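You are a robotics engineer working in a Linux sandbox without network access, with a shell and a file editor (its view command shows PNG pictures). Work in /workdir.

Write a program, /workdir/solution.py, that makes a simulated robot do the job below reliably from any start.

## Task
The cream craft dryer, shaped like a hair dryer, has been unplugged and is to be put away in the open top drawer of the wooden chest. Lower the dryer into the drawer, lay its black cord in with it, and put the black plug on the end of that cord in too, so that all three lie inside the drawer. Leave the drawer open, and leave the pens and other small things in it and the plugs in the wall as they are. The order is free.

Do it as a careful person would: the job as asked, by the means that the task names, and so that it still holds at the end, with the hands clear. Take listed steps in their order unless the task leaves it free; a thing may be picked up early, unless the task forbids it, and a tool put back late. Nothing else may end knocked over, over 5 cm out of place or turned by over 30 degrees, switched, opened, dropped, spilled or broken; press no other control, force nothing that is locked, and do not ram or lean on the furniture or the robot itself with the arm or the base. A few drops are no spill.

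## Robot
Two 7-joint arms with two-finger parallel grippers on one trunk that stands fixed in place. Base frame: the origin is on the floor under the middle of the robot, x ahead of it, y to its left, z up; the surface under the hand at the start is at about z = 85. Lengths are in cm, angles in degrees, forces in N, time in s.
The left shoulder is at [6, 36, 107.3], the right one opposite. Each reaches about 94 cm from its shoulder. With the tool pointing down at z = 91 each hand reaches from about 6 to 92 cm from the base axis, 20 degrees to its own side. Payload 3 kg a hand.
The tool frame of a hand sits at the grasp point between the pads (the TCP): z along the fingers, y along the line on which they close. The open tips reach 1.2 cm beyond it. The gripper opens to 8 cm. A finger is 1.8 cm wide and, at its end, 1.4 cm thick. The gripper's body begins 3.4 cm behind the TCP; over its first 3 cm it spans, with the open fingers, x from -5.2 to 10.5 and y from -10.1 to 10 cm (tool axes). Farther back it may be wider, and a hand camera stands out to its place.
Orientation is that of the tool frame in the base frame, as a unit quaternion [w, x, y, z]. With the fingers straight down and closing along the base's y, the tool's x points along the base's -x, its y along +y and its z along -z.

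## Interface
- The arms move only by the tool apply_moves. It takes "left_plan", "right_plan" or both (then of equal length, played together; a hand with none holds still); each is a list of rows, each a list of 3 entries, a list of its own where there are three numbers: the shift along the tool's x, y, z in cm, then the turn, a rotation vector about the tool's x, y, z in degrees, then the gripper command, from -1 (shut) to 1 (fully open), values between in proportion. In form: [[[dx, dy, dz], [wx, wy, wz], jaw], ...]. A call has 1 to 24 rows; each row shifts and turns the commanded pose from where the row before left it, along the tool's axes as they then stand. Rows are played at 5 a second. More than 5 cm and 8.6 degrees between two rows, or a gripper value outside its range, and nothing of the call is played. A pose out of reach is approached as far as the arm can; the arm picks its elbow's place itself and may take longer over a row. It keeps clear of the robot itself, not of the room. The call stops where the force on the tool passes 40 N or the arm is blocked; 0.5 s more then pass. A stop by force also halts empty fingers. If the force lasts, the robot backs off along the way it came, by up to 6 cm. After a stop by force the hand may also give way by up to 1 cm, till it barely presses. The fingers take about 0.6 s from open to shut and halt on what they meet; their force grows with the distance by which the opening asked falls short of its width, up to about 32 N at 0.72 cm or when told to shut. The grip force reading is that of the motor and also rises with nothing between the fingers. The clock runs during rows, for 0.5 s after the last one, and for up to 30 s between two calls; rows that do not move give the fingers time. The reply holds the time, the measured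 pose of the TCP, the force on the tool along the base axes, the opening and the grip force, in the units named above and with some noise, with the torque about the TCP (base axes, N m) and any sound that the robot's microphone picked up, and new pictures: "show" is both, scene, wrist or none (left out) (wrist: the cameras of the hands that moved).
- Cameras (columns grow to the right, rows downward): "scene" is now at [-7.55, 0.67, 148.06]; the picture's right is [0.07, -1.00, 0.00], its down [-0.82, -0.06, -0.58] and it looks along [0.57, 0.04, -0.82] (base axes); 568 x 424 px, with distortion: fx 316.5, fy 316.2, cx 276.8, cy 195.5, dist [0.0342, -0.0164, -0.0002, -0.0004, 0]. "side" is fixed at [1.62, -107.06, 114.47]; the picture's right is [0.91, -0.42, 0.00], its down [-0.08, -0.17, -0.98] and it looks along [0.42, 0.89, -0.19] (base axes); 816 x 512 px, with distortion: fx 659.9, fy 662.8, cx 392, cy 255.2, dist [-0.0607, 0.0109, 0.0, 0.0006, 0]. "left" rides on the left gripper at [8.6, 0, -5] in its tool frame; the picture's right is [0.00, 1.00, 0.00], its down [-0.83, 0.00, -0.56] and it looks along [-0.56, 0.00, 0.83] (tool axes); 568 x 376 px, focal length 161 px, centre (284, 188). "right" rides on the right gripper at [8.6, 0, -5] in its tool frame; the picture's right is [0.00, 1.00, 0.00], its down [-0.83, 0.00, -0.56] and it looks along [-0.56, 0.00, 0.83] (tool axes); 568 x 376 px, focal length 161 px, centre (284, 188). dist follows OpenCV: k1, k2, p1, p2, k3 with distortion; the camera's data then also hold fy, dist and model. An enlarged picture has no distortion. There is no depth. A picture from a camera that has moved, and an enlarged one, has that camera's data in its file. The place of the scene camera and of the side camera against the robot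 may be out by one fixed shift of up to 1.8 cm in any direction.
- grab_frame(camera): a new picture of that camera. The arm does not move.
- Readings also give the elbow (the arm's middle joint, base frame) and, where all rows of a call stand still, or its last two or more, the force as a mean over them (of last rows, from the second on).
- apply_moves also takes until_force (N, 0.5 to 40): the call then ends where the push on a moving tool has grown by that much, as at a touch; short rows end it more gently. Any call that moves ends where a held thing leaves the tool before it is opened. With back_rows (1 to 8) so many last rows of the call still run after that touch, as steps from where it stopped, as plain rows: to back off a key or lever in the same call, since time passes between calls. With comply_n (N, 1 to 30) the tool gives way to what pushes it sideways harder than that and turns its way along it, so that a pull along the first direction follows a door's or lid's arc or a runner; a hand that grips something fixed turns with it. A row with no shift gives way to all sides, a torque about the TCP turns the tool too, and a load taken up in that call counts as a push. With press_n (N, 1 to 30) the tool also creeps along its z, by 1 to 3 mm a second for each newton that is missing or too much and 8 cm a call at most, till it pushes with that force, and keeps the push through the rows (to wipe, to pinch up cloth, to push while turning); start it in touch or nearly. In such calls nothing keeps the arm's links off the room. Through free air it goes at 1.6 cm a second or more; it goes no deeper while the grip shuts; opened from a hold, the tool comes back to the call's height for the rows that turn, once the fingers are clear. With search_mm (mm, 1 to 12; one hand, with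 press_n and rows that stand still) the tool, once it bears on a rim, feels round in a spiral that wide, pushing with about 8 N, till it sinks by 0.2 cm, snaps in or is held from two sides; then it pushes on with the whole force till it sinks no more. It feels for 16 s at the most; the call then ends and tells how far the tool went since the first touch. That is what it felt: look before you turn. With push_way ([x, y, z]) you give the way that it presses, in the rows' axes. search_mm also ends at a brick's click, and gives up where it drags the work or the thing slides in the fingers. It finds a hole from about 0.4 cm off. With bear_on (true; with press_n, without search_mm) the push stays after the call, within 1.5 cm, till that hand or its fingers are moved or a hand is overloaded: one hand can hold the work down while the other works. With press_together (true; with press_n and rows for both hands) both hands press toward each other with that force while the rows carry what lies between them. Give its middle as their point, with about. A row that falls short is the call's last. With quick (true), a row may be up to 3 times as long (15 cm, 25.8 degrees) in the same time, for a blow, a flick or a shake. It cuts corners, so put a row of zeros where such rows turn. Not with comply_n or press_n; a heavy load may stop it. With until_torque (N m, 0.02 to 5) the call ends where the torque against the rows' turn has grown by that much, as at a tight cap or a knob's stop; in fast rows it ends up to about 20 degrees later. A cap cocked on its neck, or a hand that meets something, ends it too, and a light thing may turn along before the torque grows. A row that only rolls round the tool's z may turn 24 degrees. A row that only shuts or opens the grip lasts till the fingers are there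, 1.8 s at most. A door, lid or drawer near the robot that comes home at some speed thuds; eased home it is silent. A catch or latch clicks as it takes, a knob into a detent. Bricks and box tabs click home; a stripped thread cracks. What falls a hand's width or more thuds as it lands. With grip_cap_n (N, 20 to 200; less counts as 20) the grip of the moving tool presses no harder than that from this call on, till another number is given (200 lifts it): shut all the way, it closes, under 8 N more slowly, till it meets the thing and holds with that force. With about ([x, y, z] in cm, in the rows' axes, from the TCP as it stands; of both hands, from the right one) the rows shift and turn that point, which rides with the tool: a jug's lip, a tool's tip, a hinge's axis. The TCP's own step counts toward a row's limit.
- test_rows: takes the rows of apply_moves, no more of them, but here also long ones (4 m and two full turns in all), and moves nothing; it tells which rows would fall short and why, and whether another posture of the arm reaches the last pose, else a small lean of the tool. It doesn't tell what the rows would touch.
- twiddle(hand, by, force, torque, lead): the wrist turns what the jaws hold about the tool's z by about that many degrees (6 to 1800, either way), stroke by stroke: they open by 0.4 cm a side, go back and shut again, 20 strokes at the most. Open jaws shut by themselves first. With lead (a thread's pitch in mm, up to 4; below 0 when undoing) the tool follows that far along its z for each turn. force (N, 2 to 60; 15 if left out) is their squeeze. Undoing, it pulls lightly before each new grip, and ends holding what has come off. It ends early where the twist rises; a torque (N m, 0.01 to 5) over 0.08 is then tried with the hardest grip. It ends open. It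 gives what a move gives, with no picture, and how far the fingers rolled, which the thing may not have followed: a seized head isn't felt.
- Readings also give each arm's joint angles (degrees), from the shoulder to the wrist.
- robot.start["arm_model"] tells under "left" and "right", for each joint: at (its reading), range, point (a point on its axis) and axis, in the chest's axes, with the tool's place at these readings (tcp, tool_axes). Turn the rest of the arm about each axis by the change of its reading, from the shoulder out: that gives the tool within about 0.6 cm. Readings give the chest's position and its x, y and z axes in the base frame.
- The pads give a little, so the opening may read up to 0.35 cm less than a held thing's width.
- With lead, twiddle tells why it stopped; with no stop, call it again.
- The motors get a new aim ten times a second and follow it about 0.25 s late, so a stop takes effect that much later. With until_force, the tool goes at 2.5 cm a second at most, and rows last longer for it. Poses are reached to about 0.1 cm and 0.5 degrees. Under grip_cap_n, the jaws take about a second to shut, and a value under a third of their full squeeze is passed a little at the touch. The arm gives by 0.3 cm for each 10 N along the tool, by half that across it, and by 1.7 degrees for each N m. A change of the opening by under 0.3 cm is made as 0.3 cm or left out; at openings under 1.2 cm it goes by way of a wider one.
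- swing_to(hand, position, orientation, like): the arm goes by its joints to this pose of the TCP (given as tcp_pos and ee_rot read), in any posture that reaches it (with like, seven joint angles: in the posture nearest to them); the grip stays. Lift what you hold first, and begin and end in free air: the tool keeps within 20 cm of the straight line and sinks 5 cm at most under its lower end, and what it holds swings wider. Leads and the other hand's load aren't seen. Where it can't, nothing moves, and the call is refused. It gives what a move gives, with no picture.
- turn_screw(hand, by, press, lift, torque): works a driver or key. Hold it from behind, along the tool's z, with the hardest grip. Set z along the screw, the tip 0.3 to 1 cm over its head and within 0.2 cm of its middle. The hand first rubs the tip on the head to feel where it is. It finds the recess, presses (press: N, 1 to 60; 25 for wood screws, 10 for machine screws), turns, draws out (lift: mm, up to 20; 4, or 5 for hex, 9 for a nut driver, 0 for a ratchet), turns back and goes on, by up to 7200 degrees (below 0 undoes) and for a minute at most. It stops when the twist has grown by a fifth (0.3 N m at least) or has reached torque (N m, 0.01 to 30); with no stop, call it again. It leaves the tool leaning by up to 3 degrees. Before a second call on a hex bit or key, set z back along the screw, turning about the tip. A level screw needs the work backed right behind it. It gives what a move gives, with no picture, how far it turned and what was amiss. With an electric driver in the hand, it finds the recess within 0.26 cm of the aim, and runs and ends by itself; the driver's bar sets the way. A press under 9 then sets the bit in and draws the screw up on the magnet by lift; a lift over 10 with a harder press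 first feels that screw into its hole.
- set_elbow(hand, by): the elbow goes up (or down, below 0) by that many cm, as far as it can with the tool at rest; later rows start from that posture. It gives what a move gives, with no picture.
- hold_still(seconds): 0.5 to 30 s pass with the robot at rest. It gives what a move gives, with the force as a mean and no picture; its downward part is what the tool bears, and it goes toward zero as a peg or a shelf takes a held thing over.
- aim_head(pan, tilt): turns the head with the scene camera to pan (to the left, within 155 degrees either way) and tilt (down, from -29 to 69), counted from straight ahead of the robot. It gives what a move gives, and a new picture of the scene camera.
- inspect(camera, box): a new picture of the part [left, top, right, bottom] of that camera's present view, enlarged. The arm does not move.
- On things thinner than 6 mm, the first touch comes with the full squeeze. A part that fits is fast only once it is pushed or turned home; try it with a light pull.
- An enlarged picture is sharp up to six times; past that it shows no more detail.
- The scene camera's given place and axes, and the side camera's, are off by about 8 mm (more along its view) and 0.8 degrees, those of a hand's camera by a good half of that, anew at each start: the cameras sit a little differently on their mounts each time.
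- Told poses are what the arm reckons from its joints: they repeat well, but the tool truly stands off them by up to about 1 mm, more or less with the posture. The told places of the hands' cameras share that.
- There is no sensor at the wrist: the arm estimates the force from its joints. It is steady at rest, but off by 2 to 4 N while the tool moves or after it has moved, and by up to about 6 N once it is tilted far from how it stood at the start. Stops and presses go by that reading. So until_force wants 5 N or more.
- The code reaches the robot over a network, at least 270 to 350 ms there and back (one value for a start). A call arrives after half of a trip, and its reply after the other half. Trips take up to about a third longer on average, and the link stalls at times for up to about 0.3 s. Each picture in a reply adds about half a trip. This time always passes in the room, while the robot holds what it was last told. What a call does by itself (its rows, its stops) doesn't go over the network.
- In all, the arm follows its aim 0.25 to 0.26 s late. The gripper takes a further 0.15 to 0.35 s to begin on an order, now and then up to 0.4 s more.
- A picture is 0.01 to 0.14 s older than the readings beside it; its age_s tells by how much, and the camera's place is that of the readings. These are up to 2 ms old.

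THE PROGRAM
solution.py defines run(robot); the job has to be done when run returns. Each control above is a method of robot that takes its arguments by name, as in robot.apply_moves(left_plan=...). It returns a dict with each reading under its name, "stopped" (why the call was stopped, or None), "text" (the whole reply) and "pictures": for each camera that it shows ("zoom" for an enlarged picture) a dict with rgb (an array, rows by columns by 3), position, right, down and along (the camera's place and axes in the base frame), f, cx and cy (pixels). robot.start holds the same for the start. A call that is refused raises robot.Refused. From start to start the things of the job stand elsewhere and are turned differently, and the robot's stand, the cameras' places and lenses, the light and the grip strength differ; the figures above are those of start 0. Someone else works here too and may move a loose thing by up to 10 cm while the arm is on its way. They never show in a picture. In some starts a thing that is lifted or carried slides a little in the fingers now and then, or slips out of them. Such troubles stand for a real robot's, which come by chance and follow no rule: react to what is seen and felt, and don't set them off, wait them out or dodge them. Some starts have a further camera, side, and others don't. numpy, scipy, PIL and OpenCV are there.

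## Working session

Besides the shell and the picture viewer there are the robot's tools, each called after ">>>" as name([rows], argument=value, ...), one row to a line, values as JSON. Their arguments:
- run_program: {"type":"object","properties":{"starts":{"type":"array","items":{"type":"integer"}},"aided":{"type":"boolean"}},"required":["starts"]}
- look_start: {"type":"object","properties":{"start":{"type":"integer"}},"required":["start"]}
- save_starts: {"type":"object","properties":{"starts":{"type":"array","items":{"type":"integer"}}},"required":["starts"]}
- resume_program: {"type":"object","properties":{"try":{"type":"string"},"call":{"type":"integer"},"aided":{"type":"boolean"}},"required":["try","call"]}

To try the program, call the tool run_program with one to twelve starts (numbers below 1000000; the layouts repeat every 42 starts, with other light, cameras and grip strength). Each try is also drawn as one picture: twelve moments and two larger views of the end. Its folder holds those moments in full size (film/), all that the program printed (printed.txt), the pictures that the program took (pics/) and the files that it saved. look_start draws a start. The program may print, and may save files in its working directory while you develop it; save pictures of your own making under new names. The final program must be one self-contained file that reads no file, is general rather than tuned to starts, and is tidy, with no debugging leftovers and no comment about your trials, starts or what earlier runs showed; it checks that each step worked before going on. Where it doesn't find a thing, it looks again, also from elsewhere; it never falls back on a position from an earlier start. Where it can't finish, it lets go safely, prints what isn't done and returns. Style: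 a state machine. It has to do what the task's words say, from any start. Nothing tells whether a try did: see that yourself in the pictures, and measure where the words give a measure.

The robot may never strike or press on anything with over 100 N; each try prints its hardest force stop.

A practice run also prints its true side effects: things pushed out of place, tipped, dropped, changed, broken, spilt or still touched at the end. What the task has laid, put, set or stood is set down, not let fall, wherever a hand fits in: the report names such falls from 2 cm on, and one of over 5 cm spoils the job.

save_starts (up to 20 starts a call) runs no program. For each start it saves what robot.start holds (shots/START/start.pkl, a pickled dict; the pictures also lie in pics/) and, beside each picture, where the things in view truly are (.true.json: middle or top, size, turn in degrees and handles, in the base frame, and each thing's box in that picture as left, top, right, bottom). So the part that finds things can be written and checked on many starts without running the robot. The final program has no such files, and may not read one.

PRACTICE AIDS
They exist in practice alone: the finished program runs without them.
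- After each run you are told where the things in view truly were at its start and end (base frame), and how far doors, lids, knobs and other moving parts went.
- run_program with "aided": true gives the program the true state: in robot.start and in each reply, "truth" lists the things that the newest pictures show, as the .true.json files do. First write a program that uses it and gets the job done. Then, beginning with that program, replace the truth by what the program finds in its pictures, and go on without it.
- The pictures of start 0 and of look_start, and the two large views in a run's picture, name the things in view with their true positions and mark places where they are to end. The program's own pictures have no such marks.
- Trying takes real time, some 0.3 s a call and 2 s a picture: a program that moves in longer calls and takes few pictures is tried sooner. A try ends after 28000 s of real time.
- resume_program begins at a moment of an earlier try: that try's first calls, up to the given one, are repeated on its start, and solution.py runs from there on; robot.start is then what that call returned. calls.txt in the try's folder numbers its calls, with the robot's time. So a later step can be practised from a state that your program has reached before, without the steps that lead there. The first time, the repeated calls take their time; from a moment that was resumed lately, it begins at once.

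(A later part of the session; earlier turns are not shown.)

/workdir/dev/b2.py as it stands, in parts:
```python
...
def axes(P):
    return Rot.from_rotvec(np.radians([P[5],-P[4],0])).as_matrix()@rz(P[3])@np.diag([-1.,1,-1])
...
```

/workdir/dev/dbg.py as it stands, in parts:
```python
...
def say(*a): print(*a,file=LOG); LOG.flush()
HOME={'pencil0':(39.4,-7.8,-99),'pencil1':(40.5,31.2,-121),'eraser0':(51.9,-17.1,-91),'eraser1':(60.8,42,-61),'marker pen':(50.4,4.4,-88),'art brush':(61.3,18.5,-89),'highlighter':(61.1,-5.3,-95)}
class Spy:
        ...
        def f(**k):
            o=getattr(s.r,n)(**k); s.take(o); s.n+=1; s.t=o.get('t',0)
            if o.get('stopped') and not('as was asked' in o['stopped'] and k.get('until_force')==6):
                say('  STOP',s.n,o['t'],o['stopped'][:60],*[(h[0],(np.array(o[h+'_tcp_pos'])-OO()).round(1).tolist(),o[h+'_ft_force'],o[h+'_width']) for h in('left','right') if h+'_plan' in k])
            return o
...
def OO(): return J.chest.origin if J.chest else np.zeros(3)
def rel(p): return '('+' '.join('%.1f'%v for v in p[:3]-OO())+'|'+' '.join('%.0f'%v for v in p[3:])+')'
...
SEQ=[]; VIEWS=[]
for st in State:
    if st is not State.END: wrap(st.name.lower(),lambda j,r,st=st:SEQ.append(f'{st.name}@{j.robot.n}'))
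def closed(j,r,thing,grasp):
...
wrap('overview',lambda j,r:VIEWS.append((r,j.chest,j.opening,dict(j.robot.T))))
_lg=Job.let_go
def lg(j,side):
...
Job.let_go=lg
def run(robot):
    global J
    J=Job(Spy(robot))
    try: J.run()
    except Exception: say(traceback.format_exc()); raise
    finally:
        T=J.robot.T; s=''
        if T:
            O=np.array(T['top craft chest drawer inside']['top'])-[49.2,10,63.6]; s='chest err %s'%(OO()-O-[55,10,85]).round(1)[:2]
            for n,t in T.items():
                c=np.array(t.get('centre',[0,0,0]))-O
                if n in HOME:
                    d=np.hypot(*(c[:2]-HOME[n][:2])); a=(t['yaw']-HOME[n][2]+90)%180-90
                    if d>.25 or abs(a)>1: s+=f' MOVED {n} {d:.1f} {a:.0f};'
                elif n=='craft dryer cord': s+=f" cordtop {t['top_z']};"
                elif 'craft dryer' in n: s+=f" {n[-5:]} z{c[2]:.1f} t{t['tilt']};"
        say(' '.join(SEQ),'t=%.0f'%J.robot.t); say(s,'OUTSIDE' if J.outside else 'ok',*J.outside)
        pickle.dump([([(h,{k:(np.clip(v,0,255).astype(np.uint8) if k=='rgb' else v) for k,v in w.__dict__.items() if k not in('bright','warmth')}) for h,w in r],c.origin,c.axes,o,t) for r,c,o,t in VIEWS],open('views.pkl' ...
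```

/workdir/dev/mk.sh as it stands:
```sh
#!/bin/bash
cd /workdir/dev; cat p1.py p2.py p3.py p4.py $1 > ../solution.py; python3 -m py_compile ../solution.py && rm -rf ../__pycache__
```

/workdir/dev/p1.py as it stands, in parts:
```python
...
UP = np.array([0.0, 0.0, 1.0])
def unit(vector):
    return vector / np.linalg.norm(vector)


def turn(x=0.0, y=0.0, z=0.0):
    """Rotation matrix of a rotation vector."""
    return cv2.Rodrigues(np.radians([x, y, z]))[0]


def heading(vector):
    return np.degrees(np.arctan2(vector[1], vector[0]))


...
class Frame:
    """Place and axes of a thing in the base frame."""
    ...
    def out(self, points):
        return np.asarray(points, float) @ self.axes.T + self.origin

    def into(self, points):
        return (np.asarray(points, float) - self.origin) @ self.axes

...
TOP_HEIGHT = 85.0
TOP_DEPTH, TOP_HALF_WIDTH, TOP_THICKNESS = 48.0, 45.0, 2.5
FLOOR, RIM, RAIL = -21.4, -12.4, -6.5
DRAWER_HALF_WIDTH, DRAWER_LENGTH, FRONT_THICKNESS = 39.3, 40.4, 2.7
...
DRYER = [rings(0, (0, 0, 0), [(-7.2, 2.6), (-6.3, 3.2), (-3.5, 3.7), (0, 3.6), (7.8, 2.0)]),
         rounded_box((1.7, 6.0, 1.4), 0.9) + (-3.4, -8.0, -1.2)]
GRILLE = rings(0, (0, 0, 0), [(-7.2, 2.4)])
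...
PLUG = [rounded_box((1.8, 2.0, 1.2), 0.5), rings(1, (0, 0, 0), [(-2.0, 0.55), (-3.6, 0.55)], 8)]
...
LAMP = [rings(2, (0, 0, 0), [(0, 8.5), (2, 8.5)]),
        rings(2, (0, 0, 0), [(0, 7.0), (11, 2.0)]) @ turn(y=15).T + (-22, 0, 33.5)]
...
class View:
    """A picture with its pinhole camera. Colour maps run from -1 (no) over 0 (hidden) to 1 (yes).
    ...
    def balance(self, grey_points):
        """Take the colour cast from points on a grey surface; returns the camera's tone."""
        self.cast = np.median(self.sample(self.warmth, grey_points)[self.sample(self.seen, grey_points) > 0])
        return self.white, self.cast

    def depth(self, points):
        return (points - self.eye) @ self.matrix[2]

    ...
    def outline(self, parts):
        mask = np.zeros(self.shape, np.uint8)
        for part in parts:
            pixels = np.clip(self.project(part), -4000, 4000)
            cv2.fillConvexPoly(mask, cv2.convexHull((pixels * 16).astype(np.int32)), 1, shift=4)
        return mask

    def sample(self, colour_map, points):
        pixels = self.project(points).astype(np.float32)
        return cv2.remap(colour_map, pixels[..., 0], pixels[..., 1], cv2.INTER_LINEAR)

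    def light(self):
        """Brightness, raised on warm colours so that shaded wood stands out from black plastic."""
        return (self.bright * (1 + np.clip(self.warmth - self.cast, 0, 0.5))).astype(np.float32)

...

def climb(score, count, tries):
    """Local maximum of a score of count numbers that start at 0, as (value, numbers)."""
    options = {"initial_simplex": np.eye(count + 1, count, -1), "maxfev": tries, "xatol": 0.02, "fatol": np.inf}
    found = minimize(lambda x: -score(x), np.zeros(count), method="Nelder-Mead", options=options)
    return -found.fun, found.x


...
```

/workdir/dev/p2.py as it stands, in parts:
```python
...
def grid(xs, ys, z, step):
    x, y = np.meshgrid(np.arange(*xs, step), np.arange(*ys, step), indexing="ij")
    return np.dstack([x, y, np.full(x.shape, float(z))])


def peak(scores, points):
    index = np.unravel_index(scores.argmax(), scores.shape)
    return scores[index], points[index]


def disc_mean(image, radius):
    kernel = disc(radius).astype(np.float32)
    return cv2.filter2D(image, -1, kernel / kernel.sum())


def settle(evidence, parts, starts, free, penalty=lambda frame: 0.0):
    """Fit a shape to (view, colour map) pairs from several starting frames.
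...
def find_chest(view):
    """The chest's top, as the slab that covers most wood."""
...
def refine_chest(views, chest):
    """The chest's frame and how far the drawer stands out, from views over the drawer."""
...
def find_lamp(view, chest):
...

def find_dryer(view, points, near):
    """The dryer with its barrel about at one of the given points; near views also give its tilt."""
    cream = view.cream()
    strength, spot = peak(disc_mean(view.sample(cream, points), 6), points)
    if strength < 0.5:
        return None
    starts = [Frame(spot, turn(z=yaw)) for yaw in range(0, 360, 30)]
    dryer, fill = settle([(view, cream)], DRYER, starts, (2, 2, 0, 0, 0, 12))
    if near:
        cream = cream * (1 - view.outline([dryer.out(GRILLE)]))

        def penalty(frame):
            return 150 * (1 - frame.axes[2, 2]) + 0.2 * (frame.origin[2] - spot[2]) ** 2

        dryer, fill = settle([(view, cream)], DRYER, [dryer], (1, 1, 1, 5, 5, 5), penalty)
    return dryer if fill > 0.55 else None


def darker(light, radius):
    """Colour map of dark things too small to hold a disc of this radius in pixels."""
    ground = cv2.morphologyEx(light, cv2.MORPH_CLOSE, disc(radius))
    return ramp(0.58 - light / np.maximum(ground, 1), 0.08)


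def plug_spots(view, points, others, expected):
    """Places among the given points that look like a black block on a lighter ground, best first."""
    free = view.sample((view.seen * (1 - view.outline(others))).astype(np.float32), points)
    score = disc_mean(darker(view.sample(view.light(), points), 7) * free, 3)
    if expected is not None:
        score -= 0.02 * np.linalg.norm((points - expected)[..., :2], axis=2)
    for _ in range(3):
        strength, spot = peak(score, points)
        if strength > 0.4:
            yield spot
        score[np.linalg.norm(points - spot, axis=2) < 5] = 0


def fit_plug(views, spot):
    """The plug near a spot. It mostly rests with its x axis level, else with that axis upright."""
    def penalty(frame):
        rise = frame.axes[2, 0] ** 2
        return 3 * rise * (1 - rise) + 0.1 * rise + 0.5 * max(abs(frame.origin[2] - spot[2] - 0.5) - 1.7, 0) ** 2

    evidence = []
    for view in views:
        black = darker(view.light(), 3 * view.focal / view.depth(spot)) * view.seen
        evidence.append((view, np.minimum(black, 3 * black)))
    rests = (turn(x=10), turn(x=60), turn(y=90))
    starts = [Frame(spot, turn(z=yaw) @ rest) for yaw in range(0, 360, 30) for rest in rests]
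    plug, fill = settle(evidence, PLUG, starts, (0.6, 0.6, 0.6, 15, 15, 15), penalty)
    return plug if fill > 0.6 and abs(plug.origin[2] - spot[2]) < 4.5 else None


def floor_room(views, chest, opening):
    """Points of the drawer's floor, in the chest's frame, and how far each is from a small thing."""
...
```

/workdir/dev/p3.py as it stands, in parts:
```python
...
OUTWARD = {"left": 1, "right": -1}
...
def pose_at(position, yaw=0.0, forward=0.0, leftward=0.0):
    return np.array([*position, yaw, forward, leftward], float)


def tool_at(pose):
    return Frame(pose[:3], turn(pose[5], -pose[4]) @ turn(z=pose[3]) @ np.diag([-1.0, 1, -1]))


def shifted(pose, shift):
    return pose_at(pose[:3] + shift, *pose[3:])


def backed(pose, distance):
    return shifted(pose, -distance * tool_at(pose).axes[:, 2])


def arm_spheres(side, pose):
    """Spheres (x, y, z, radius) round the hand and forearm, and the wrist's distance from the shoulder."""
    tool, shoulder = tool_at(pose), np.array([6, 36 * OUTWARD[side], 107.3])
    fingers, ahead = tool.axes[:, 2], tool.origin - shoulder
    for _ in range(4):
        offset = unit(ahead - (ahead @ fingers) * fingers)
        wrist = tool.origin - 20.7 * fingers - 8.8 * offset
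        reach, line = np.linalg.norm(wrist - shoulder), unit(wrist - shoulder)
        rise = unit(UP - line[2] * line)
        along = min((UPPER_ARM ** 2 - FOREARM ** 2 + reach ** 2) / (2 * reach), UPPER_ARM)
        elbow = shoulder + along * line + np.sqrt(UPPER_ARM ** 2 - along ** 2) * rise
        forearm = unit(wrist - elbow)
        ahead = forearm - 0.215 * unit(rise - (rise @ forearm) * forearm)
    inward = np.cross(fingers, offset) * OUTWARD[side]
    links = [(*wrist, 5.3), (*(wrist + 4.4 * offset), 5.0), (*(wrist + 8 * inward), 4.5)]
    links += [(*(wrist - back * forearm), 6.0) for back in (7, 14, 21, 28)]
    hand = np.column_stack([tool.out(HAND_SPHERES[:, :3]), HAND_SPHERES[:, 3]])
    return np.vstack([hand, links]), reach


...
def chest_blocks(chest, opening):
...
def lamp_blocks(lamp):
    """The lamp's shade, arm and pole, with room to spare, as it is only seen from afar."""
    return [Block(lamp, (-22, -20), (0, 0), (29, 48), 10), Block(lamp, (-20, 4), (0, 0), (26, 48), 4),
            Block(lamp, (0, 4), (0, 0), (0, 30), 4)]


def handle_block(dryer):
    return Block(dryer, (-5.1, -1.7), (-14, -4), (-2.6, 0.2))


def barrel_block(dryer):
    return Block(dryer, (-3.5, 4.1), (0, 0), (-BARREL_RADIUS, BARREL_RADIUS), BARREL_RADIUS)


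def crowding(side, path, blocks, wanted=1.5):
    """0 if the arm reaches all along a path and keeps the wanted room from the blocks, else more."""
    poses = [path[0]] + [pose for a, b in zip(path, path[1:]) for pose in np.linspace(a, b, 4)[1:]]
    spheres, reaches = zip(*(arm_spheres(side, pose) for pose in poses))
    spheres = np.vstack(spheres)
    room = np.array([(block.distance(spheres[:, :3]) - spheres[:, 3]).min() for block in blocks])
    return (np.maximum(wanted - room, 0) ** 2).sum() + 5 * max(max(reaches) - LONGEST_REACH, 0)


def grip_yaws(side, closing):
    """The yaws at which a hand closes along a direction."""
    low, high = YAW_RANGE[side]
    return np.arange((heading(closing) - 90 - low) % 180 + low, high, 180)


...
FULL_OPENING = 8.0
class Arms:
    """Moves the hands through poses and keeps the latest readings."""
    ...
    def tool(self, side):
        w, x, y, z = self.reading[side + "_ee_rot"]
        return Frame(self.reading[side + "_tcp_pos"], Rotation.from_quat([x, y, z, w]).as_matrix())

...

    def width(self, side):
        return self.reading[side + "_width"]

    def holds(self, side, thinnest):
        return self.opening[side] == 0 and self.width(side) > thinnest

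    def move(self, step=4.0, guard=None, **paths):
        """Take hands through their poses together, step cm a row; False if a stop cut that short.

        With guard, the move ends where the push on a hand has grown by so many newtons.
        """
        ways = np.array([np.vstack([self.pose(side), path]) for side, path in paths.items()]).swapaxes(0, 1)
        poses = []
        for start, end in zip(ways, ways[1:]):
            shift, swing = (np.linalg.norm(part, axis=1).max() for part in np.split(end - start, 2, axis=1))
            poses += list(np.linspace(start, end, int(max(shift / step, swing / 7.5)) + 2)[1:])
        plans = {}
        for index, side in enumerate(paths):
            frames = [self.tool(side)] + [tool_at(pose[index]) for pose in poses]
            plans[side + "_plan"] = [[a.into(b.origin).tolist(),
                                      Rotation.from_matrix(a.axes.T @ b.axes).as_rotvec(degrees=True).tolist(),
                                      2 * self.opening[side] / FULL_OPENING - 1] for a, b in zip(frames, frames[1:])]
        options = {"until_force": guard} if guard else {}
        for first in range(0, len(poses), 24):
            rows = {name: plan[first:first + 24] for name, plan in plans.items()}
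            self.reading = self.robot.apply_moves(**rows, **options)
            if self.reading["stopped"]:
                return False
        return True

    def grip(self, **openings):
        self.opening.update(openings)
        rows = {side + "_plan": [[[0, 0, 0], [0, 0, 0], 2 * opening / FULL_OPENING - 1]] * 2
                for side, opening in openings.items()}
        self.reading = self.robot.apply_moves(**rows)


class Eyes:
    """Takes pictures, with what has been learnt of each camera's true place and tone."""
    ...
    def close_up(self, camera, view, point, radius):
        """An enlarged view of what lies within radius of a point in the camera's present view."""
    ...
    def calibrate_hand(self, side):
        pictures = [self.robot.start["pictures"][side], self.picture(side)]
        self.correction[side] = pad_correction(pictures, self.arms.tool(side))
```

View /workdir/dev/t.png

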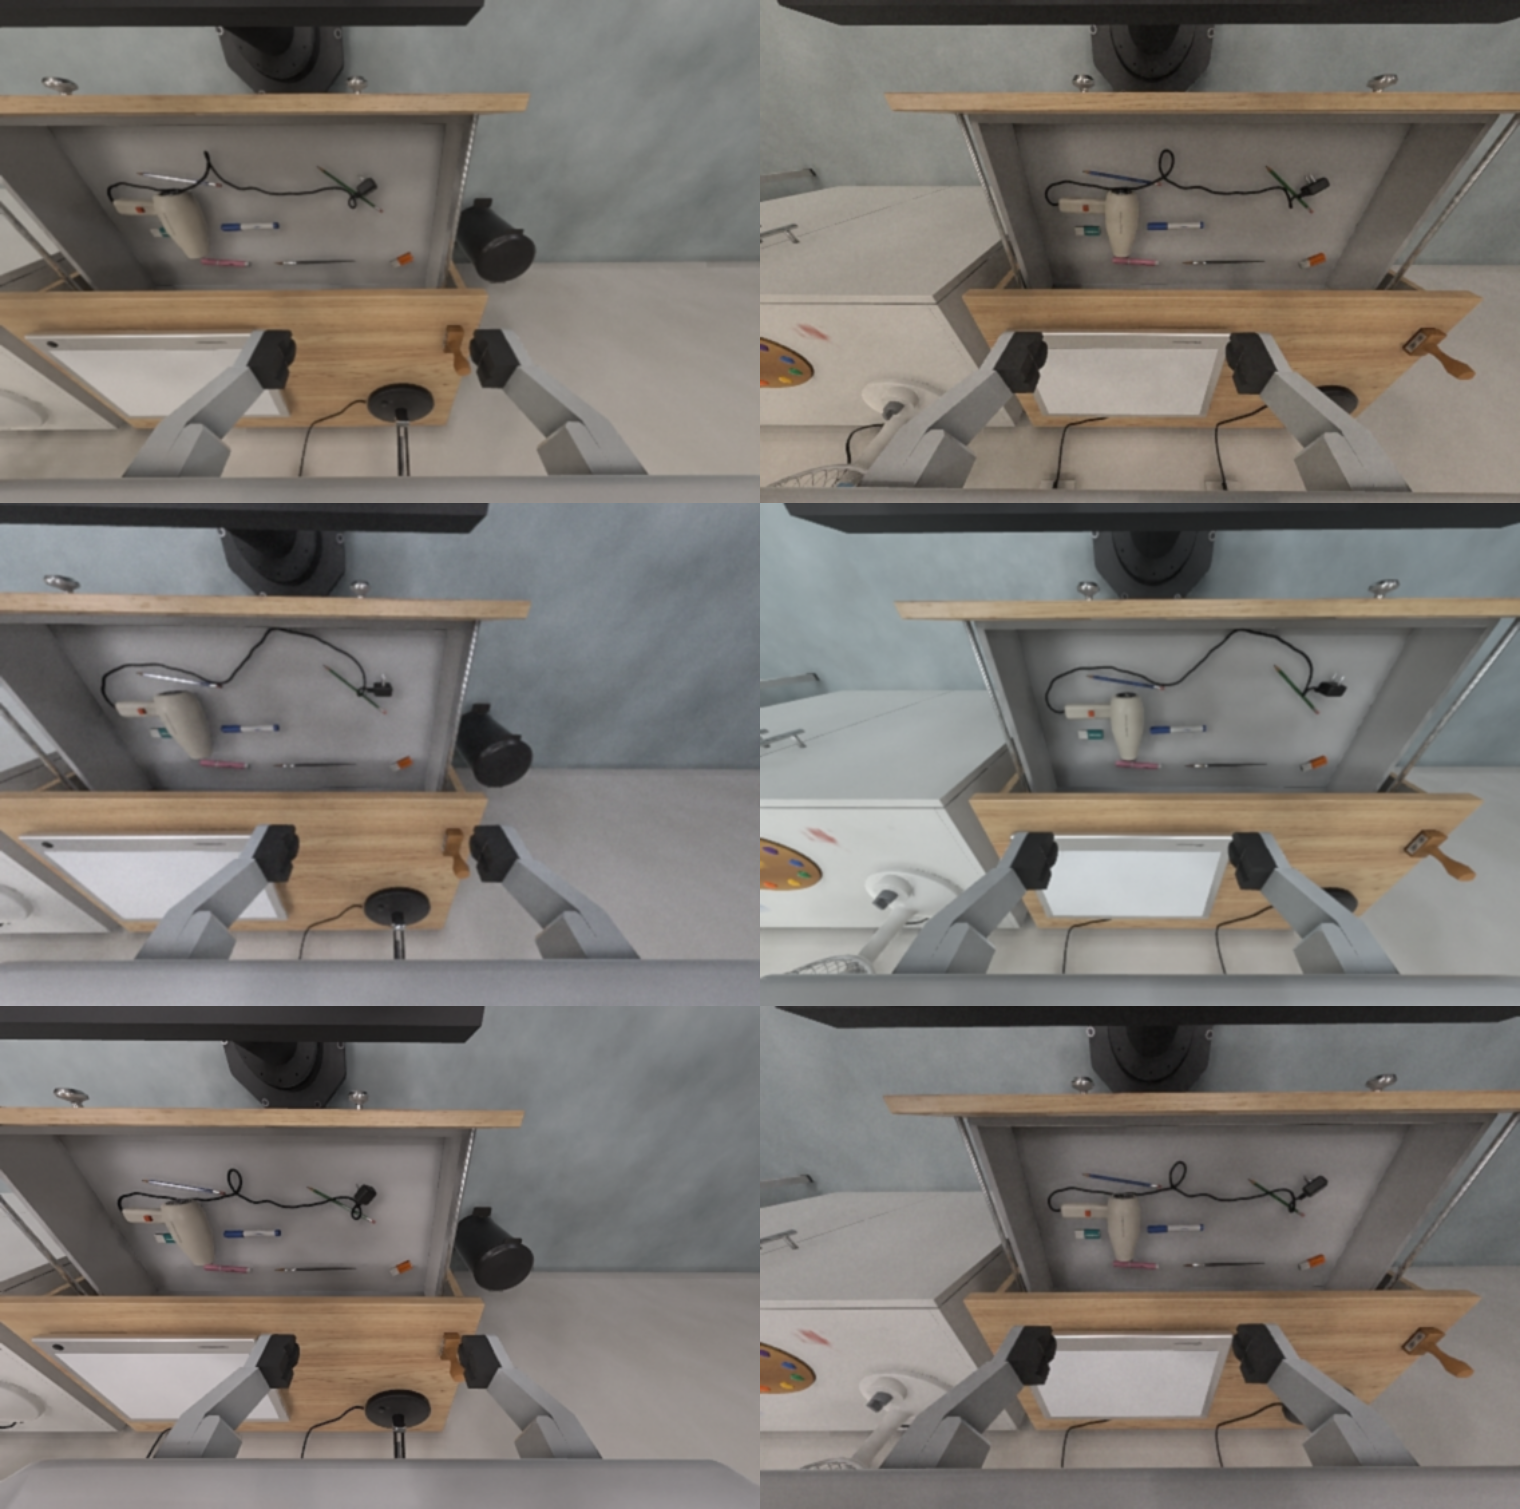

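```bash
cd /workdir/dev; mkdir -p old; cp p1.py p2.py p3.py p4.py dbg.py old/; python3 - <<'EOF'
import re
s=open('p1.py').read()
s=s.replace('''def climb(score''','''def surround(view, colour_map, parts, width):
    """Mean of a colour map in a band of some width that runs round the outline of some parts."""
    away = cv2.distanceTransform(1 - view.outline(parts), cv2.DIST_L2, 3) * view.depth(parts[0][0]) / view.focal
    band = (abs(away - width) < width / 2) & (view.seen > 0)
    return colour_map[band].mean() if band.any() else 1.0


def climb(score''')
open('p1.py','w').write(s)
s=open('p2.py').read()
s=s.replace('''def disc_mean(''','''def peaks(scores, points, least, apart):
    """The three best points that score enough and lie apart, best first."""
    scores = scores.copy()
    for _ in range(3):
        strength, spot = peak(scores, points)
        if strength > least:
            yield spot
        scores[np.linalg.norm(points - spot, axis=2) < apart] = -1


def disc_mean(''')
a=s.index('def find_dryer'); b=s.index('def darker')
s=s[:a]+'''def dryer_spots(view, points):
    """Places among the given points that look like a cream barrel on another ground."""
    cream = view.sample(view.cream(), points)
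    return peaks(disc_mean(cream, 6) - 0.5 * np.maximum(disc_mean(cream, 24), 0), points, 0.4, 10)


def fit_dryer(view, spot, near):
    """The dryer with its barrel about at a spot; near views also give its height and tilt."""
    def penalty(frame):
        return 150 * (1 - frame.axes[2, 2]) + 0.2 * (frame.origin[2] - spot[2]) ** 2

    cream = view.cream()
    starts = [Frame(spot, turn(z=yaw)) for yaw in range(0, 360, 30)]
    dryer, fill = settle([(view, cream)], DRYER, starts, (2, 2, 0, 0, 0, 12))
    if near:
        cream = cream * (1 - view.outline([dryer.out(GRILLE)]))
        dryer, fill = settle([(view, cream)], DRYER, [dryer], (1, 1, 1, 5, 5, 5), penalty)
    stands_out = surround(view, cream, [dryer.out(part) for part in DRYER], 1.5) < -0.2
    return dryer if fill > 0.55 and stands_out and np.linalg.norm(dryer.origin - spot) < 8 else None


'''+s[b:]
a=s.index('def plug_spots'); b=s.index('def fit_plug')
s=s[:a]+'''def plug_spots(view, points, others):
    """Places among the given points that look like a black block on a lighter ground."""
    free = view.sample((view.seen * (1 - view.outline(others))).astype(np.float32), points)
    return peaks(disc_mean(darker(view.sample(view.light(), points), 7) * free, 3), points, 0.4, 5)


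'''+s[b:]
s=s.replace('''    return plug if fill > 0.6 and abs(plug.origin[2] - spot[2]) < 4.5 else None
''','''    placed, light = [plug.out(part) for part in PLUG], views[-1].light()
    as_dark = light < 1.5 * cv2.mean(light, views[-1].outline(placed))[0]
    stands_out = surround(views[-1], as_dark, placed, 0.8) < 0.4
    return plug if fill > 0.6 and stands_out and np.linalg.norm(plug.origin - spot) < 5 else None
''')
open('p2.py','w').write(s)
s=open('p3.py').read()
s=s.replace('''    poses = [path[0]] + [pose for a, b in zip(path, path[1:]) for pose in np.linspace(a, b, 4)[1:]]
    spheres, reaches = zip(*(arm_spheres(side, pose) for pose in poses))
''','''    spheres, reaches = zip(*(arm_spheres(side, pose) for pose in [path[0], *steps(path, 4, 20)]))
''')
s=s.replace('''def arm_spheres(''','''def steps(path, shift, swing):
    """Poses along a path, at most so many cm and degrees apart. A waypoint may hold several hands' poses."""
    for start, end in zip(path, path[1:]):
        far, wide = (np.linalg.norm(part, axis=-1).max() for part in np.split(end - start, 2, axis=-1))
        yield from np.linspace(start, end, int(max(far / shift, wide / swing)) + 2)[1:]


def arm_spheres(''')
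s=s.replace('''        poses = []
        for start, end in zip(ways, ways[1:]):
            shift, swing = (np.linalg.norm(part, axis=1).max() for part in np.split(end - start, 2, axis=1))
            poses += list(np.linspace(start, end, int(max(shift / step, swing / 7.5)) + 2)[1:])
        plans = {}
''','''        poses, plans = list(steps(ways, step, 7.5)), {}
''')
s=s.replace('''            if self.reading["stopped"]:
                return False
        return True
''','''            if self.reading["stopped"]:
                return False
        return all(self.miss(side, pose) < 2.5 for side, pose in zip(paths, poses[-1]))
''')
s=s.replace('False if a stop cut that short.\n\n        With guard','False if they don\'t get there.\n\n        With guard')
s=s.replace('''    def width(self''','''    def miss(self, side, pose):
        return np.linalg.norm(self.tool(side).origin - pose[:3])

    def width(self''')
s=s.replace('''    def grip(self, **openings):''','''    def feel(self, side, pose, slack):
        """Go slowly towards a pose until the hand bears on something; a touch over slack short is tried again."""
        for _ in range(3):
            before = self.miss(side, pose)
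            self.move(step=0.4, guard=6, **{side: pose})
            if not slack < self.miss(side, pose) < before - 0.25:
                break

    def grip(self, **openings):''')
open('p3.py','w').write(s)
EOF
cat > p4.py <<'EOF'


# ---------------------------------------------------------------- the job

HAND = {"plug": "left", "dryer": "right"}
SHAPE = {"plug": PLUG, "dryer": DRYER}
THINNEST = {"plug": 1.8, "dryer": 5.5}
PARKED = {"left": pose_at((28, 55, 104)), "right": pose_at((28, -55, 104))}
HEAD_AIMS = ((8, 45), (-12, 45), (28, 45))
FAR, NEAR = 10.0, 4.5
MOST_VISITS = 10
WISH = (-5, 26)


class State(Enum):
    SURVEY = auto()
    FIND = auto()
    TAKE_PLUG = auto()
    TAKE_DRYER = auto()
    CARRY = auto()
    LOWER = auto()
    SET_DOWN = auto()
    CHECK = auto()
    GIVE_UP = auto()
    END = auto()


class Job:
    """The state machine. Each state is the method of the same name and returns the next state."""

    def __init__(self, robot):
        self.robot, self.arms = robot, Arms(robot)
        self.eyes = Eyes(robot, self.arms)
        self.visits = Counter()
        self.outside = {"dryer", "cord", "plug"}
        self.chest = self.opening = self.floor = self.lamp = None
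        self.lying = {"plug": None, "dryer": None}
        self.blocks, self.routes = [], {}
        self.span, self.nozzle_yaw = 50.0, 0.0

    def run(self):
        state = State.SURVEY
        while state is not State.END:
            self.visits[state] += 1
            if self.visits[state] > MOST_VISITS:
                state = State.GIVE_UP
            try:
                state = getattr(self, state.name.lower())()
            except self.robot.Refused as refusal:
                print("A move was refused:", refusal)
                state = State.END if state is State.GIVE_UP else State.GIVE_UP
        if self.outside:
            print("Not done. Not seen inside the drawer:", ", ".join(sorted(self.outside)))
        else:
            print("Done: the dryer, its cord and its plug lie inside the drawer.")

    # ---- what is where

    def place(self, x, y, z, yaw=0.0, forward=0.0, leftward=0.0):
        """A pose whose position is given in the chest's frame."""
        return pose_at(self.chest.out((x, y, z)), yaw, forward, leftward)

    def held(self):
        return [thing for thing, side in HAND.items() if self.arms.holds(side, THINNEST[thing])]

    def wanted(self):
        """The things that still have to be picked up."""
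        return [thing for thing in HAND if thing in self.outside and thing not in self.held()]

    def next_state(self):
        for thing in self.wanted():
            return State["TAKE_" + thing.upper()] if self.lying[thing] else State.FIND
        return State.CARRY if self.held() else State.CHECK

    def note(self, thing, frame):
        """Keep where a thing was seen and whether that is inside the drawer."""
        self.lying[thing] = frame
        self.outside.add(thing)
        if frame:
            x, y, z = self.chest.into(frame.out(np.vstack(SHAPE[thing]))).T
            if x.min() > -self.opening - 1.5 and abs(y).max() < DRAWER_HALF_WIDTH + 1.5 and z.max() < RAIL:
                self.outside.discard(thing)
        return frame

    # ---- looking

    def grounds(self, height):
        """Points at a height over the chest's top, and over the drawer's floor."""
        yield self.chest.out(grid((-4, TOP_DEPTH - 6), (-TOP_HALF_WIDTH, TOP_HALF_WIDTH), height, 0.5))
        yield self.chest.out(grid((-self.opening, DRAWER_LENGTH - self.opening),
                                  (-DRAWER_HALF_WIDTH, DRAWER_HALF_WIDTH), FLOOR + height - 1, 0.5))

    def lookout(self, side, x=-9.0, y=20.0):
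        """A pose high over the drawer from which a hand's camera sees the drawer and the top."""
        return self.place(x, y * OUTWARD[side], 23, 0, -18 - 0.8 * x)

    def overview(self):
        """Views from four places over the drawer, as (side, view)."""
        views = []
        for x, left_y, right_y in ((-18, 26, 14), (-6, 14, 26)):
            self.arms.move(left=self.lookout("left", x, left_y), right=self.lookout("right", x, right_y))
            views += [(side, self.eyes.view(side)) for side in OUTWARD]
        return views

    def vantages(self, side):
        """Views of the chest from one place after another, as (camera, view)."""
        for camera, pose in (("scene", PARKED[side]), (side, self.lookout(side)),
                             (side, self.place(-10, 4 * OUTWARD[side], 23, 0, 5)),
                             (side, self.place(-10, 28 * OUTWARD[side], 23, 0, 5))):
            self.arms.move(**{side: pose})
            yield camera, self.eyes.view(camera)

    def sight_dryer(self, camera, view, expected=None):
        """Look for the dryer, anywhere or only round an expected place."""
        for points in self.grounds(5.5):
            for spot in dryer_spots(view, points):
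                if expected is None or np.linalg.norm(spot - expected) < 14:
                    dryer = fit_dryer(view, spot, near=camera != "scene")
                    if dryer:
                        return self.note("dryer", dryer)
        return self.note("dryer", None)

    def sight_plug(self, camera, view, expected=None, close_ups=None):
        """Look for the plug, anywhere or only at an expected place.

        close_ups holds earlier ones to fit it to as well, and is left with those that agree.
        """
        close_ups = [] if close_ups is None else close_ups
        known = ((self.lying["dryer"], DRYER), (self.lamp, LAMP))
        others = [frame.out(part) for frame, parts in known if frame for part in parts]
        for points in self.grounds(2.8):
            for spot in plug_spots(view, points, others):
                if expected is None or np.linalg.norm(spot - expected) < 5:
                    newest = self.eyes.close_up(camera, view, spot, 5.5)
                    for earlier in ([close_ups[-2:]] if close_ups else []) + [[]]:
                        plug = fit_plug([*earlier, newest], spot)
                        if plug:
                            close_ups[:] = [*earlier, newest]
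                            return self.note("plug", plug)
        return self.note("plug", None)

    # ---- planning

    def gateway(self, side, pose):
        """A pose in front of the chest from which the way to a pose over its top is free."""
        y = np.clip(self.chest.into(pose[:3])[1], -25, 20)
        options = [self.place(-10, y - shift, 17, *pose[3:]) for shift in (0, 4, 8, 12, 16)]
        return min(options, key=lambda option: crowding(side, [option, pose], self.blocks, 3.0))

    def plan_plug_grasp(self):
        """Across the plug's level pair of faces, leaning as little as reach and room allow."""
        plug, dryer = self.lying["plug"], self.lying["dryer"]
        across_pins = abs(plug.axes[2, 0]) > 0.7
        opening = FULL_OPENING if across_pins else 6.6
        blocks = self.blocks + ([barrel_block(dryer), handle_block(dryer)] if dryer else [])
        options = []
        for yaw, forward, leftward in product(grip_yaws("left", plug.axes[:, 2 if across_pins else 0]),
                                              range(0, 46, 5), range(-15, 26, 5)):
            grasp = pose_at(plug.origin - 0.7 * UP, yaw, forward, leftward)
            slant = abs(tool_at(grasp).axes[2, 1])
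            grasp[2] = max(grasp[2], TOP_HEIGHT + 1.9 + slant * (opening / 2 + 0.5))
            cost = crowding("left", [backed(grasp, FAR), grasp, shifted(grasp, 3 * UP)], blocks, 2.0)
            cost += 3 * slant + 0.02 * np.hypot(forward, leftward)
            cost += 0.002 * (abs(yaw + 70) + abs(yaw - self.arms.pose("left")[3]))
            options.append((cost, grasp))
        return min(options, key=lambda option: option[0])[1], opening

    def plan_dryer_grasp(self):
        """Across the barrel beside the handle, leaning towards the nozzle as it will in the drawer."""
        dryer = self.lying["dryer"]
        blocks = self.blocks + [handle_block(dryer)]
        nozzle = unit(dryer.axes[:2, 0])
        options = []
        for yaw, forward, leftward in product(grip_yaws("right", (-nozzle[1], nozzle[0])),
                                              range(-6, 44, 4), range(-16, 17, 4)):
            grasp = pose_at(dryer.out((0.2, 0, 0)) + 0.6 * UP, yaw, forward, leftward)
            cost = crowding("right", [backed(grasp, FAR), grasp, shifted(grasp, 3 * UP)], blocks)
            cost += 3 * abs(tool_at(grasp).axes[2, 1]) + 0.04 * np.linalg.norm(grasp[4:] - 14 * nozzle)
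            cost += 0.01 * abs(yaw - heading(nozzle))
            options.append((cost, grasp))
        return min(options, key=lambda option: option[0])[1]

    def plan_route(self, side, room, wished, height, poses):
        """Waypoints that bring a hand over the edge and down to 4 cm above a free spot of the floor.

        room tells for each floor point how much would be left round the thing if it were laid there,
        and poses are the hand's angles to choose from, best first.
        """
        points = self.floor[0][::2, ::2].reshape(-1, 3)
        misfit = np.maximum(1.5 - room[::2, ::2].ravel(), 0) ** 2
        misfit += 0.06 * np.linalg.norm(points[:, :2] - wished, axis=1) + 0.1 * np.maximum(points[:, 1] - wished[1], 0)
        options = []
        for index, (rank, angles) in product(np.argsort(misfit)[:120], enumerate(poses)):
            rest = self.place(*points[index, :2], FLOOR + height, *angles)
            options.append((misfit[index] + 0.1 * rank + 2 * crowding(side, [rest], self.blocks, 1.3), rest))
        rest = min(options, key=lambda option: option[0])[1]
        x, y, _ = self.chest.into(rest[:3])

        def route(gate):
            stages = ((0, 9.5), (gate, 9), (gate, -7), (x, -12), (x, FLOOR + height + 4))
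            return [self.place(stage_x, y, z, *rest[3:]) for stage_x, z in stages]

        def cost(gate):
            return crowding(side, route(gate)[1:], self.blocks, 2.0) + 0.02 * abs(gate - x)

        return route(min(range(-17, -9), key=cost))

    def plan_dryer_route(self):
        """Nozzle to the back and handle to the right, with a hand's width left for the cord's bend."""
        pose = self.arms.pose("right")
        swing = heading(self.chest.axes[:, 0]) - self.nozzle_yaw - pose[3]
        yaw = (pose[3] + swing + 90) % 360 - 90
        forward, leftward, _ = turn(z=swing) @ (*pose[4:], 0)
        angles = [(yaw, np.clip(forward, 6, 16) - less, np.clip(leftward, -8, 8)) for less in (0, 4, 8)]
        footprint = np.zeros((61, 61), np.uint8)
        for part in DRYER:
            cv2.fillConvexPoly(footprint, cv2.convexHull(np.int32(np.rint(30 + 2 * part[:, 1::-1]))), 1)
        return self.plan_route("right", cv2.erode(self.floor[1], footprint), (-6, 22 - DRAWER_HALF_WIDTH), 4.3, angles)

    def plan_plug_route(self):
        """To the left, far enough from the dryer to draw the cord out, and turned as it was found."""
        angles = [(self.arms.pose("left")[3], forward, 0) for forward in (0, 4, 8, 12, -4)]
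        wished = (WISH[0], min(22 - DRAWER_HALF_WIDTH + self.span, WISH[1]))
        return self.plan_route("left", self.floor[1] - 4.0, wished, 2.2, angles)

    # ---- moves

    def approach(self, side, grasp):
        """Go to FAR from a grasp; wide turns are made in front of the chest."""
        now, hover = self.arms.pose(side), backed(grasp, FAR)
        if np.linalg.norm(now[:3] - grasp[:3]) < 20 and abs(now[3] - grasp[3]) < 45:
            return self.arms.move(step=2.5, **{side: [shifted(now, UP * max(hover[2] - now[2], 0)), hover]})
        self.withdraw(side)
        return self.arms.move(**{side: [self.gateway(side, hover), hover]})

    def withdraw(self, side):
        """Bring an empty hand up out of the drawer, or back from over the top."""
        pose = self.arms.pose(side)
        x, y, z = self.chest.into(pose[:3])
        if z < 0 and x < 0:
            gate = self.place(-13, y, -7, *pose[3:])
            self.arms.move(step=2.5, **{side: [shifted(pose, UP * np.clip(-10 - z, 0, 5)), gate, shifted(gate, 22 * UP)]})
        elif x > -5:
            raised = shifted(pose, UP * np.clip(13 - z, 0, 9))
            self.arms.move(step=3.0, **{side: [raised, self.gateway(side, raised)]})

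    def close_on(self, thing, grasp):
        """Go down to a grasp and shut the fingers, unless they meet something well short of it."""
        side = HAND[thing]
        self.arms.feel(side, grasp, 0.6)
        self.lying[thing] = None
        if self.arms.miss(side, grasp) < 1.3:
            self.arms.grip(**{side: 0})
        return thing in self.held()

    def let_go(self, side):
        """Open a hand just enough to free what it holds, draw it clear and open it fully."""
        if self.arms.opening[side] == 0:
            self.arms.grip(**{side: min(self.arms.width(side) + 1.6, FULL_OPENING)})
        self.withdraw(side)
        self.arms.grip(**{side: FULL_OPENING})

    def lift_plug(self):
        """Lift it away from the edges and hold it just over the top, clear of the lamp."""
        grasp = self.arms.pose("left")
        inward = np.clip(self.chest.out((11, 14, 0)) - grasp[:3], -4, 4) * (1, 1, 0)
        path = [shifted(grasp, 0.3 * inward + UP), shifted(grasp, inward + 3.5 * UP)]
        stands = [self.place(9, y, 6, grasp[3]) for y in (16, 14, 12, 10)]
        stand = min(stands, key=lambda pose: crowding("left", [path[-1], pose], self.blocks))
        self.arms.move(step=1.5, left=[*path, stand])
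        return "plug" in self.held()

    def lift_dryer(self):
        """Lift it and turn it the way that it is to lie, still low over the top."""
        grasp = self.arms.pose("right")
        self.routes["dryer"] = route = self.plan_dryer_route()
        height = max(self.chest.into(grasp[:3])[2] + 3.5, 9.5)
        stand = self.place(13, self.chest.into(route[0][:3])[1], height, *route[0][3:])
        self.arms.move(step=1.2, right=[shifted(grasp, (-1, 0, 3)), shifted(grasp, (-3, 0, 3.5)), stand])
        return "dryer" in self.held()

    def follow(self, first, last, step):
        """Take the holding hands along a part of their routes; False after a pull or a loss."""
        things = self.held()
        arrived = self.arms.move(step=step, guard=10, **{HAND[thing]: self.routes[thing][first:last] for thing in things})
        lost = [thing for thing in things if thing not in self.held()]
        for thing in lost:
            self.let_go(HAND[thing])
        if not arrived and not lost:
            self.span = min(self.span, self.arms.pose("left")[1] - self.arms.pose("right")[1]) - 4
            if "plug" in things:
                self.routes["plug"] = self.plan_plug_route()
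        return arrived and not lost

    # ---- states

    def survey(self):
        """Find the chest from afar, then measure it and the free floor of its drawer from above."""
        self.arms.move(**PARKED)
        pan, tilt = HEAD_AIMS[(self.visits[State.SURVEY] - 1) % len(HEAD_AIMS)]
        picture = self.robot.aim_head(pan=pan, tilt=tilt)["pictures"]["scene"]
        self.chest = rough = find_chest(self.eyes.view("scene", picture))
        if rough is None:
            return State.SURVEY
        self.arms.move(**{side: self.lookout(side) for side in OUTWARD})
        for side in OUTWARD:
            self.eyes.calibrate_hand(side)
        views = self.overview()
        self.arms.move(**PARKED)
        self.chest, self.opening = refine_chest([view for _, view in views], rough)
        if np.linalg.norm(self.chest.origin - rough.origin) > 6:
            return State.SURVEY
        self.eyes.correction["scene"] += self.chest.origin - rough.origin
        scene = self.eyes.view("scene", picture)
        grey = self.chest.out(grid((-15, -2), (-30, 30), FLOOR, 1.0))
        for camera, view in views + [("scene", scene)]:
            self.eyes.tone[camera] = view.balance(grey)
        self.floor = floor_room([view for _, view in views], self.chest, self.opening)
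        self.lamp = find_lamp(scene, self.chest)
        self.blocks = chest_blocks(self.chest, self.opening) + (lamp_blocks(self.lamp) if self.lamp else [])
        self.sight_dryer("scene", scene)
        self.sight_plug("scene", scene)
        return self.next_state()

    def find(self):
        """Look for the next thing to pick up from one place after another."""
        thing = self.wanted()[0]
        sight = self.sight_plug if thing == "plug" else self.sight_dryer
        any(sight(camera, view) for camera, view in self.vantages(HAND[thing]))
        return self.next_state()

    def take_plug(self):
        """Close in on the plug until two near looks agree with the grasp, then lift it."""
        close_ups = []

        def look():
            """How far the plug is from where it was last seen, or None if it is gone."""
            before = self.lying["plug"].origin
            plug = self.sight_plug("left", self.eyes.view("left"), before, close_ups)
            return plug.origin - before if plug else None

        for _ in range(4):
            grasp, self.arms.opening["left"] = self.plan_plug_grasp()
            shift = look() if self.approach("left", grasp) else None
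            if shift is None:
                break
            if np.linalg.norm(shift) > 3.5:
                continue
            grasp = shifted(grasp, shift)
            if not self.arms.move(step=2.0, guard=8, left=backed(grasp, NEAR)) or look() is None:
                break
            final, self.arms.opening["left"] = self.plan_plug_grasp()
            if len(close_ups) < 2 or np.linalg.norm((final - grasp) / (2, 2, 2, 30, 20, 20)) > 1:
                continue
            self.arms.move(step=2.0, guard=8, left=backed(final, NEAR))
            if self.close_on("plug", final) and self.lift_plug():
                return self.next_state()
            break
        self.let_go("left")
        return State.FIND

    def take_dryer(self):
        """Close in on the dryer until two near looks agree with the grasp, then lift it."""
        def look():
            return self.sight_dryer("right", self.eyes.view("right"), self.lying["dryer"].origin)

        for _ in range(4):
            grasp = self.plan_dryer_grasp()
            far = self.approach("right", grasp) and look()
            if not far:
                break
            final = self.plan_dryer_grasp()
            if np.linalg.norm((final - grasp) / (3.5, 3.5, 3.5, 20, 15, 15)) > 1:
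                continue
            near = self.arms.move(step=2.0, guard=8, right=backed(final, 6)) and look()
            if not near:
                break
            if np.linalg.norm(near.out(GRILLE) - far.out(GRILLE), axis=1).max() > 1.2:
                continue
            self.nozzle_yaw = heading(near.axes[:, 0]) - final[3]
            if self.close_on("dryer", final) and self.lift_dryer():
                return self.next_state()
            break
        self.let_go("right")
        return State.FIND

    def carry(self):
        """Bring what is held out over the drawer, drawing the cord off the top between the hands."""
        if "plug" in self.held():
            self.routes["plug"] = self.plan_plug_route()
        return State.LOWER if self.follow(0, 2, 2.5) else self.next_state()

    def lower(self):
        """Go down past the chest's edge to just above the floor."""
        highest = max(self.chest.into(self.arms.pose(HAND[thing])[:3])[2] for thing in self.held())
        if self.follow(2 if highest > -6.5 else 3, None, 2.0):
            return State.SET_DOWN
        return State.LOWER if self.held() else State.CHECK

    def set_down(self):
        """Lower each thing until it bears on the floor, and only then let go."""
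        things = self.held()
        for thing in reversed(things):
            self.arms.feel(HAND[thing], shifted(self.routes[thing][-1], -5.2 * UP), 2.0)
        for thing in things:
            self.let_go(HAND[thing])
        return State.CHECK

    def check(self):
        views = self.overview()
        self.outside = set()
        self.arms.move(**PARKED)
        return State.END

    def give_up(self):
        """Put down what is held on whatever is under it, and draw the hands clear."""
        for thing in self.held():
            side = HAND[thing]
            pose = self.arms.pose(side)
            self.arms.feel(side, shifted(pose, (TOP_HEIGHT + FLOOR + 1 - pose[2]) * UP), 2.0)
            self.let_go(side)
        self.arms.move(**PARKED)
        return State.END


def run(robot):
    Job(robot).run()
EOF
python3 - <<'EOF'
s=open('/workdir/dev/dbg.py').read()
a=s.index('_lg=Job.let_go'); b=s.index('def run(robot)')
s=s[:a]+'''def pens(T):
    if not T: return ''
    O=np.array(T['top craft chest drawer inside']['top'])-[49.2,10,63.6]; s=''
    for n,t in T.items():
        if n in HOME:
            c=np.array(t['centre'])-O; d=np.hypot(*(c[:2]-HOME[n][:2])); a=(t['yaw']-HOME[n][2]+90)%180-90
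            if d>.4 or abs(a)>2: s+=f' {n} {d:.1f} {a:.0f};'
    return s
_lg=Job.let_go
def lg(j,side):
    if j.arms.pose(side)[2]<80 and j.arms.opening[side]==0:
        if j.robot.T: j.robot.grab_frame(camera=side)
        say('  rel',side[0],rel(j.arms.pose(side)),'gate %.0f'%(j.routes['plug' if side=='left' else 'dryer'][1][0]-OO()[0]),pens(j.robot.T))
    return _lg(j,side)
Job.let_go=lg
_vi=View.__init__
def vi(s,*a): _vi(s,*a); s.args=({k:v for k,v in a[0].items()},*a[1:3])
View.__init__=vi
def pack(v): return (*v.args,(v.white,v.cast))
def packf(f): return f and (f.origin,f.axes)
FITS=[]; _fp=fit_plug; _fd=fit_dryer
def fit_plug(views,spot):
    r=_fp(views,spot); FITS.append(('plug',J.robot.n,[pack(v) for v in views],spot,packf(r),J.robot.T.get('craft dryer plug'))); SEQ.append('p' if r else '!p'); return r
def fit_dryer(view,spot,near):
    r=_fd(view,spot,near); FITS.append(('dryer',J.robot.n,[pack(view)],spot,packf(r),J.robot.T.get('craft dryer'),near)); SEQ.append('d' if r else '!d'); return r
'''+'''def run(robot):
    global J
    J=Job(Spy(robot))
    try: J.run()
    except Exception: say(traceback.format_exc()); raise
    finally:
        T=J.robot.T; s=''
        if T:
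            O=np.array(T['top craft chest drawer inside']['top'])-[49.2,10,63.6]
            s='END'+pens(T)+f" cordtop {T['craft dryer cord']['top_z']} plug "+rel(np.array(T['craft dryer plug']['centre']))
        say(' ',' '.join(SEQ),'t=%.0f'%J.robot.t); say(' ',s,'OUTSIDE' if J.outside else 'ok',*J.outside)
        pickle.dump(dict(views=[([(h,pack(w)) for h,w in r],packf(c),o,t) for r,c,o,t in VIEWS],fits=FITS),open('views.pkl','wb'))
'''
s=s.replace("SEQ.append(f'{st.name}@{j.robot.n}')","SEQ.append(f'{st.name[:6]}@{j.robot.n}')")
open('/workdir/dev/dbg.py','w').write(s)
EOF
./mk.sh dbg.py; python3 -m pyflakes ../solution.py 2>&1 | head
```

```text
python3.13: No module named pyflakes
```

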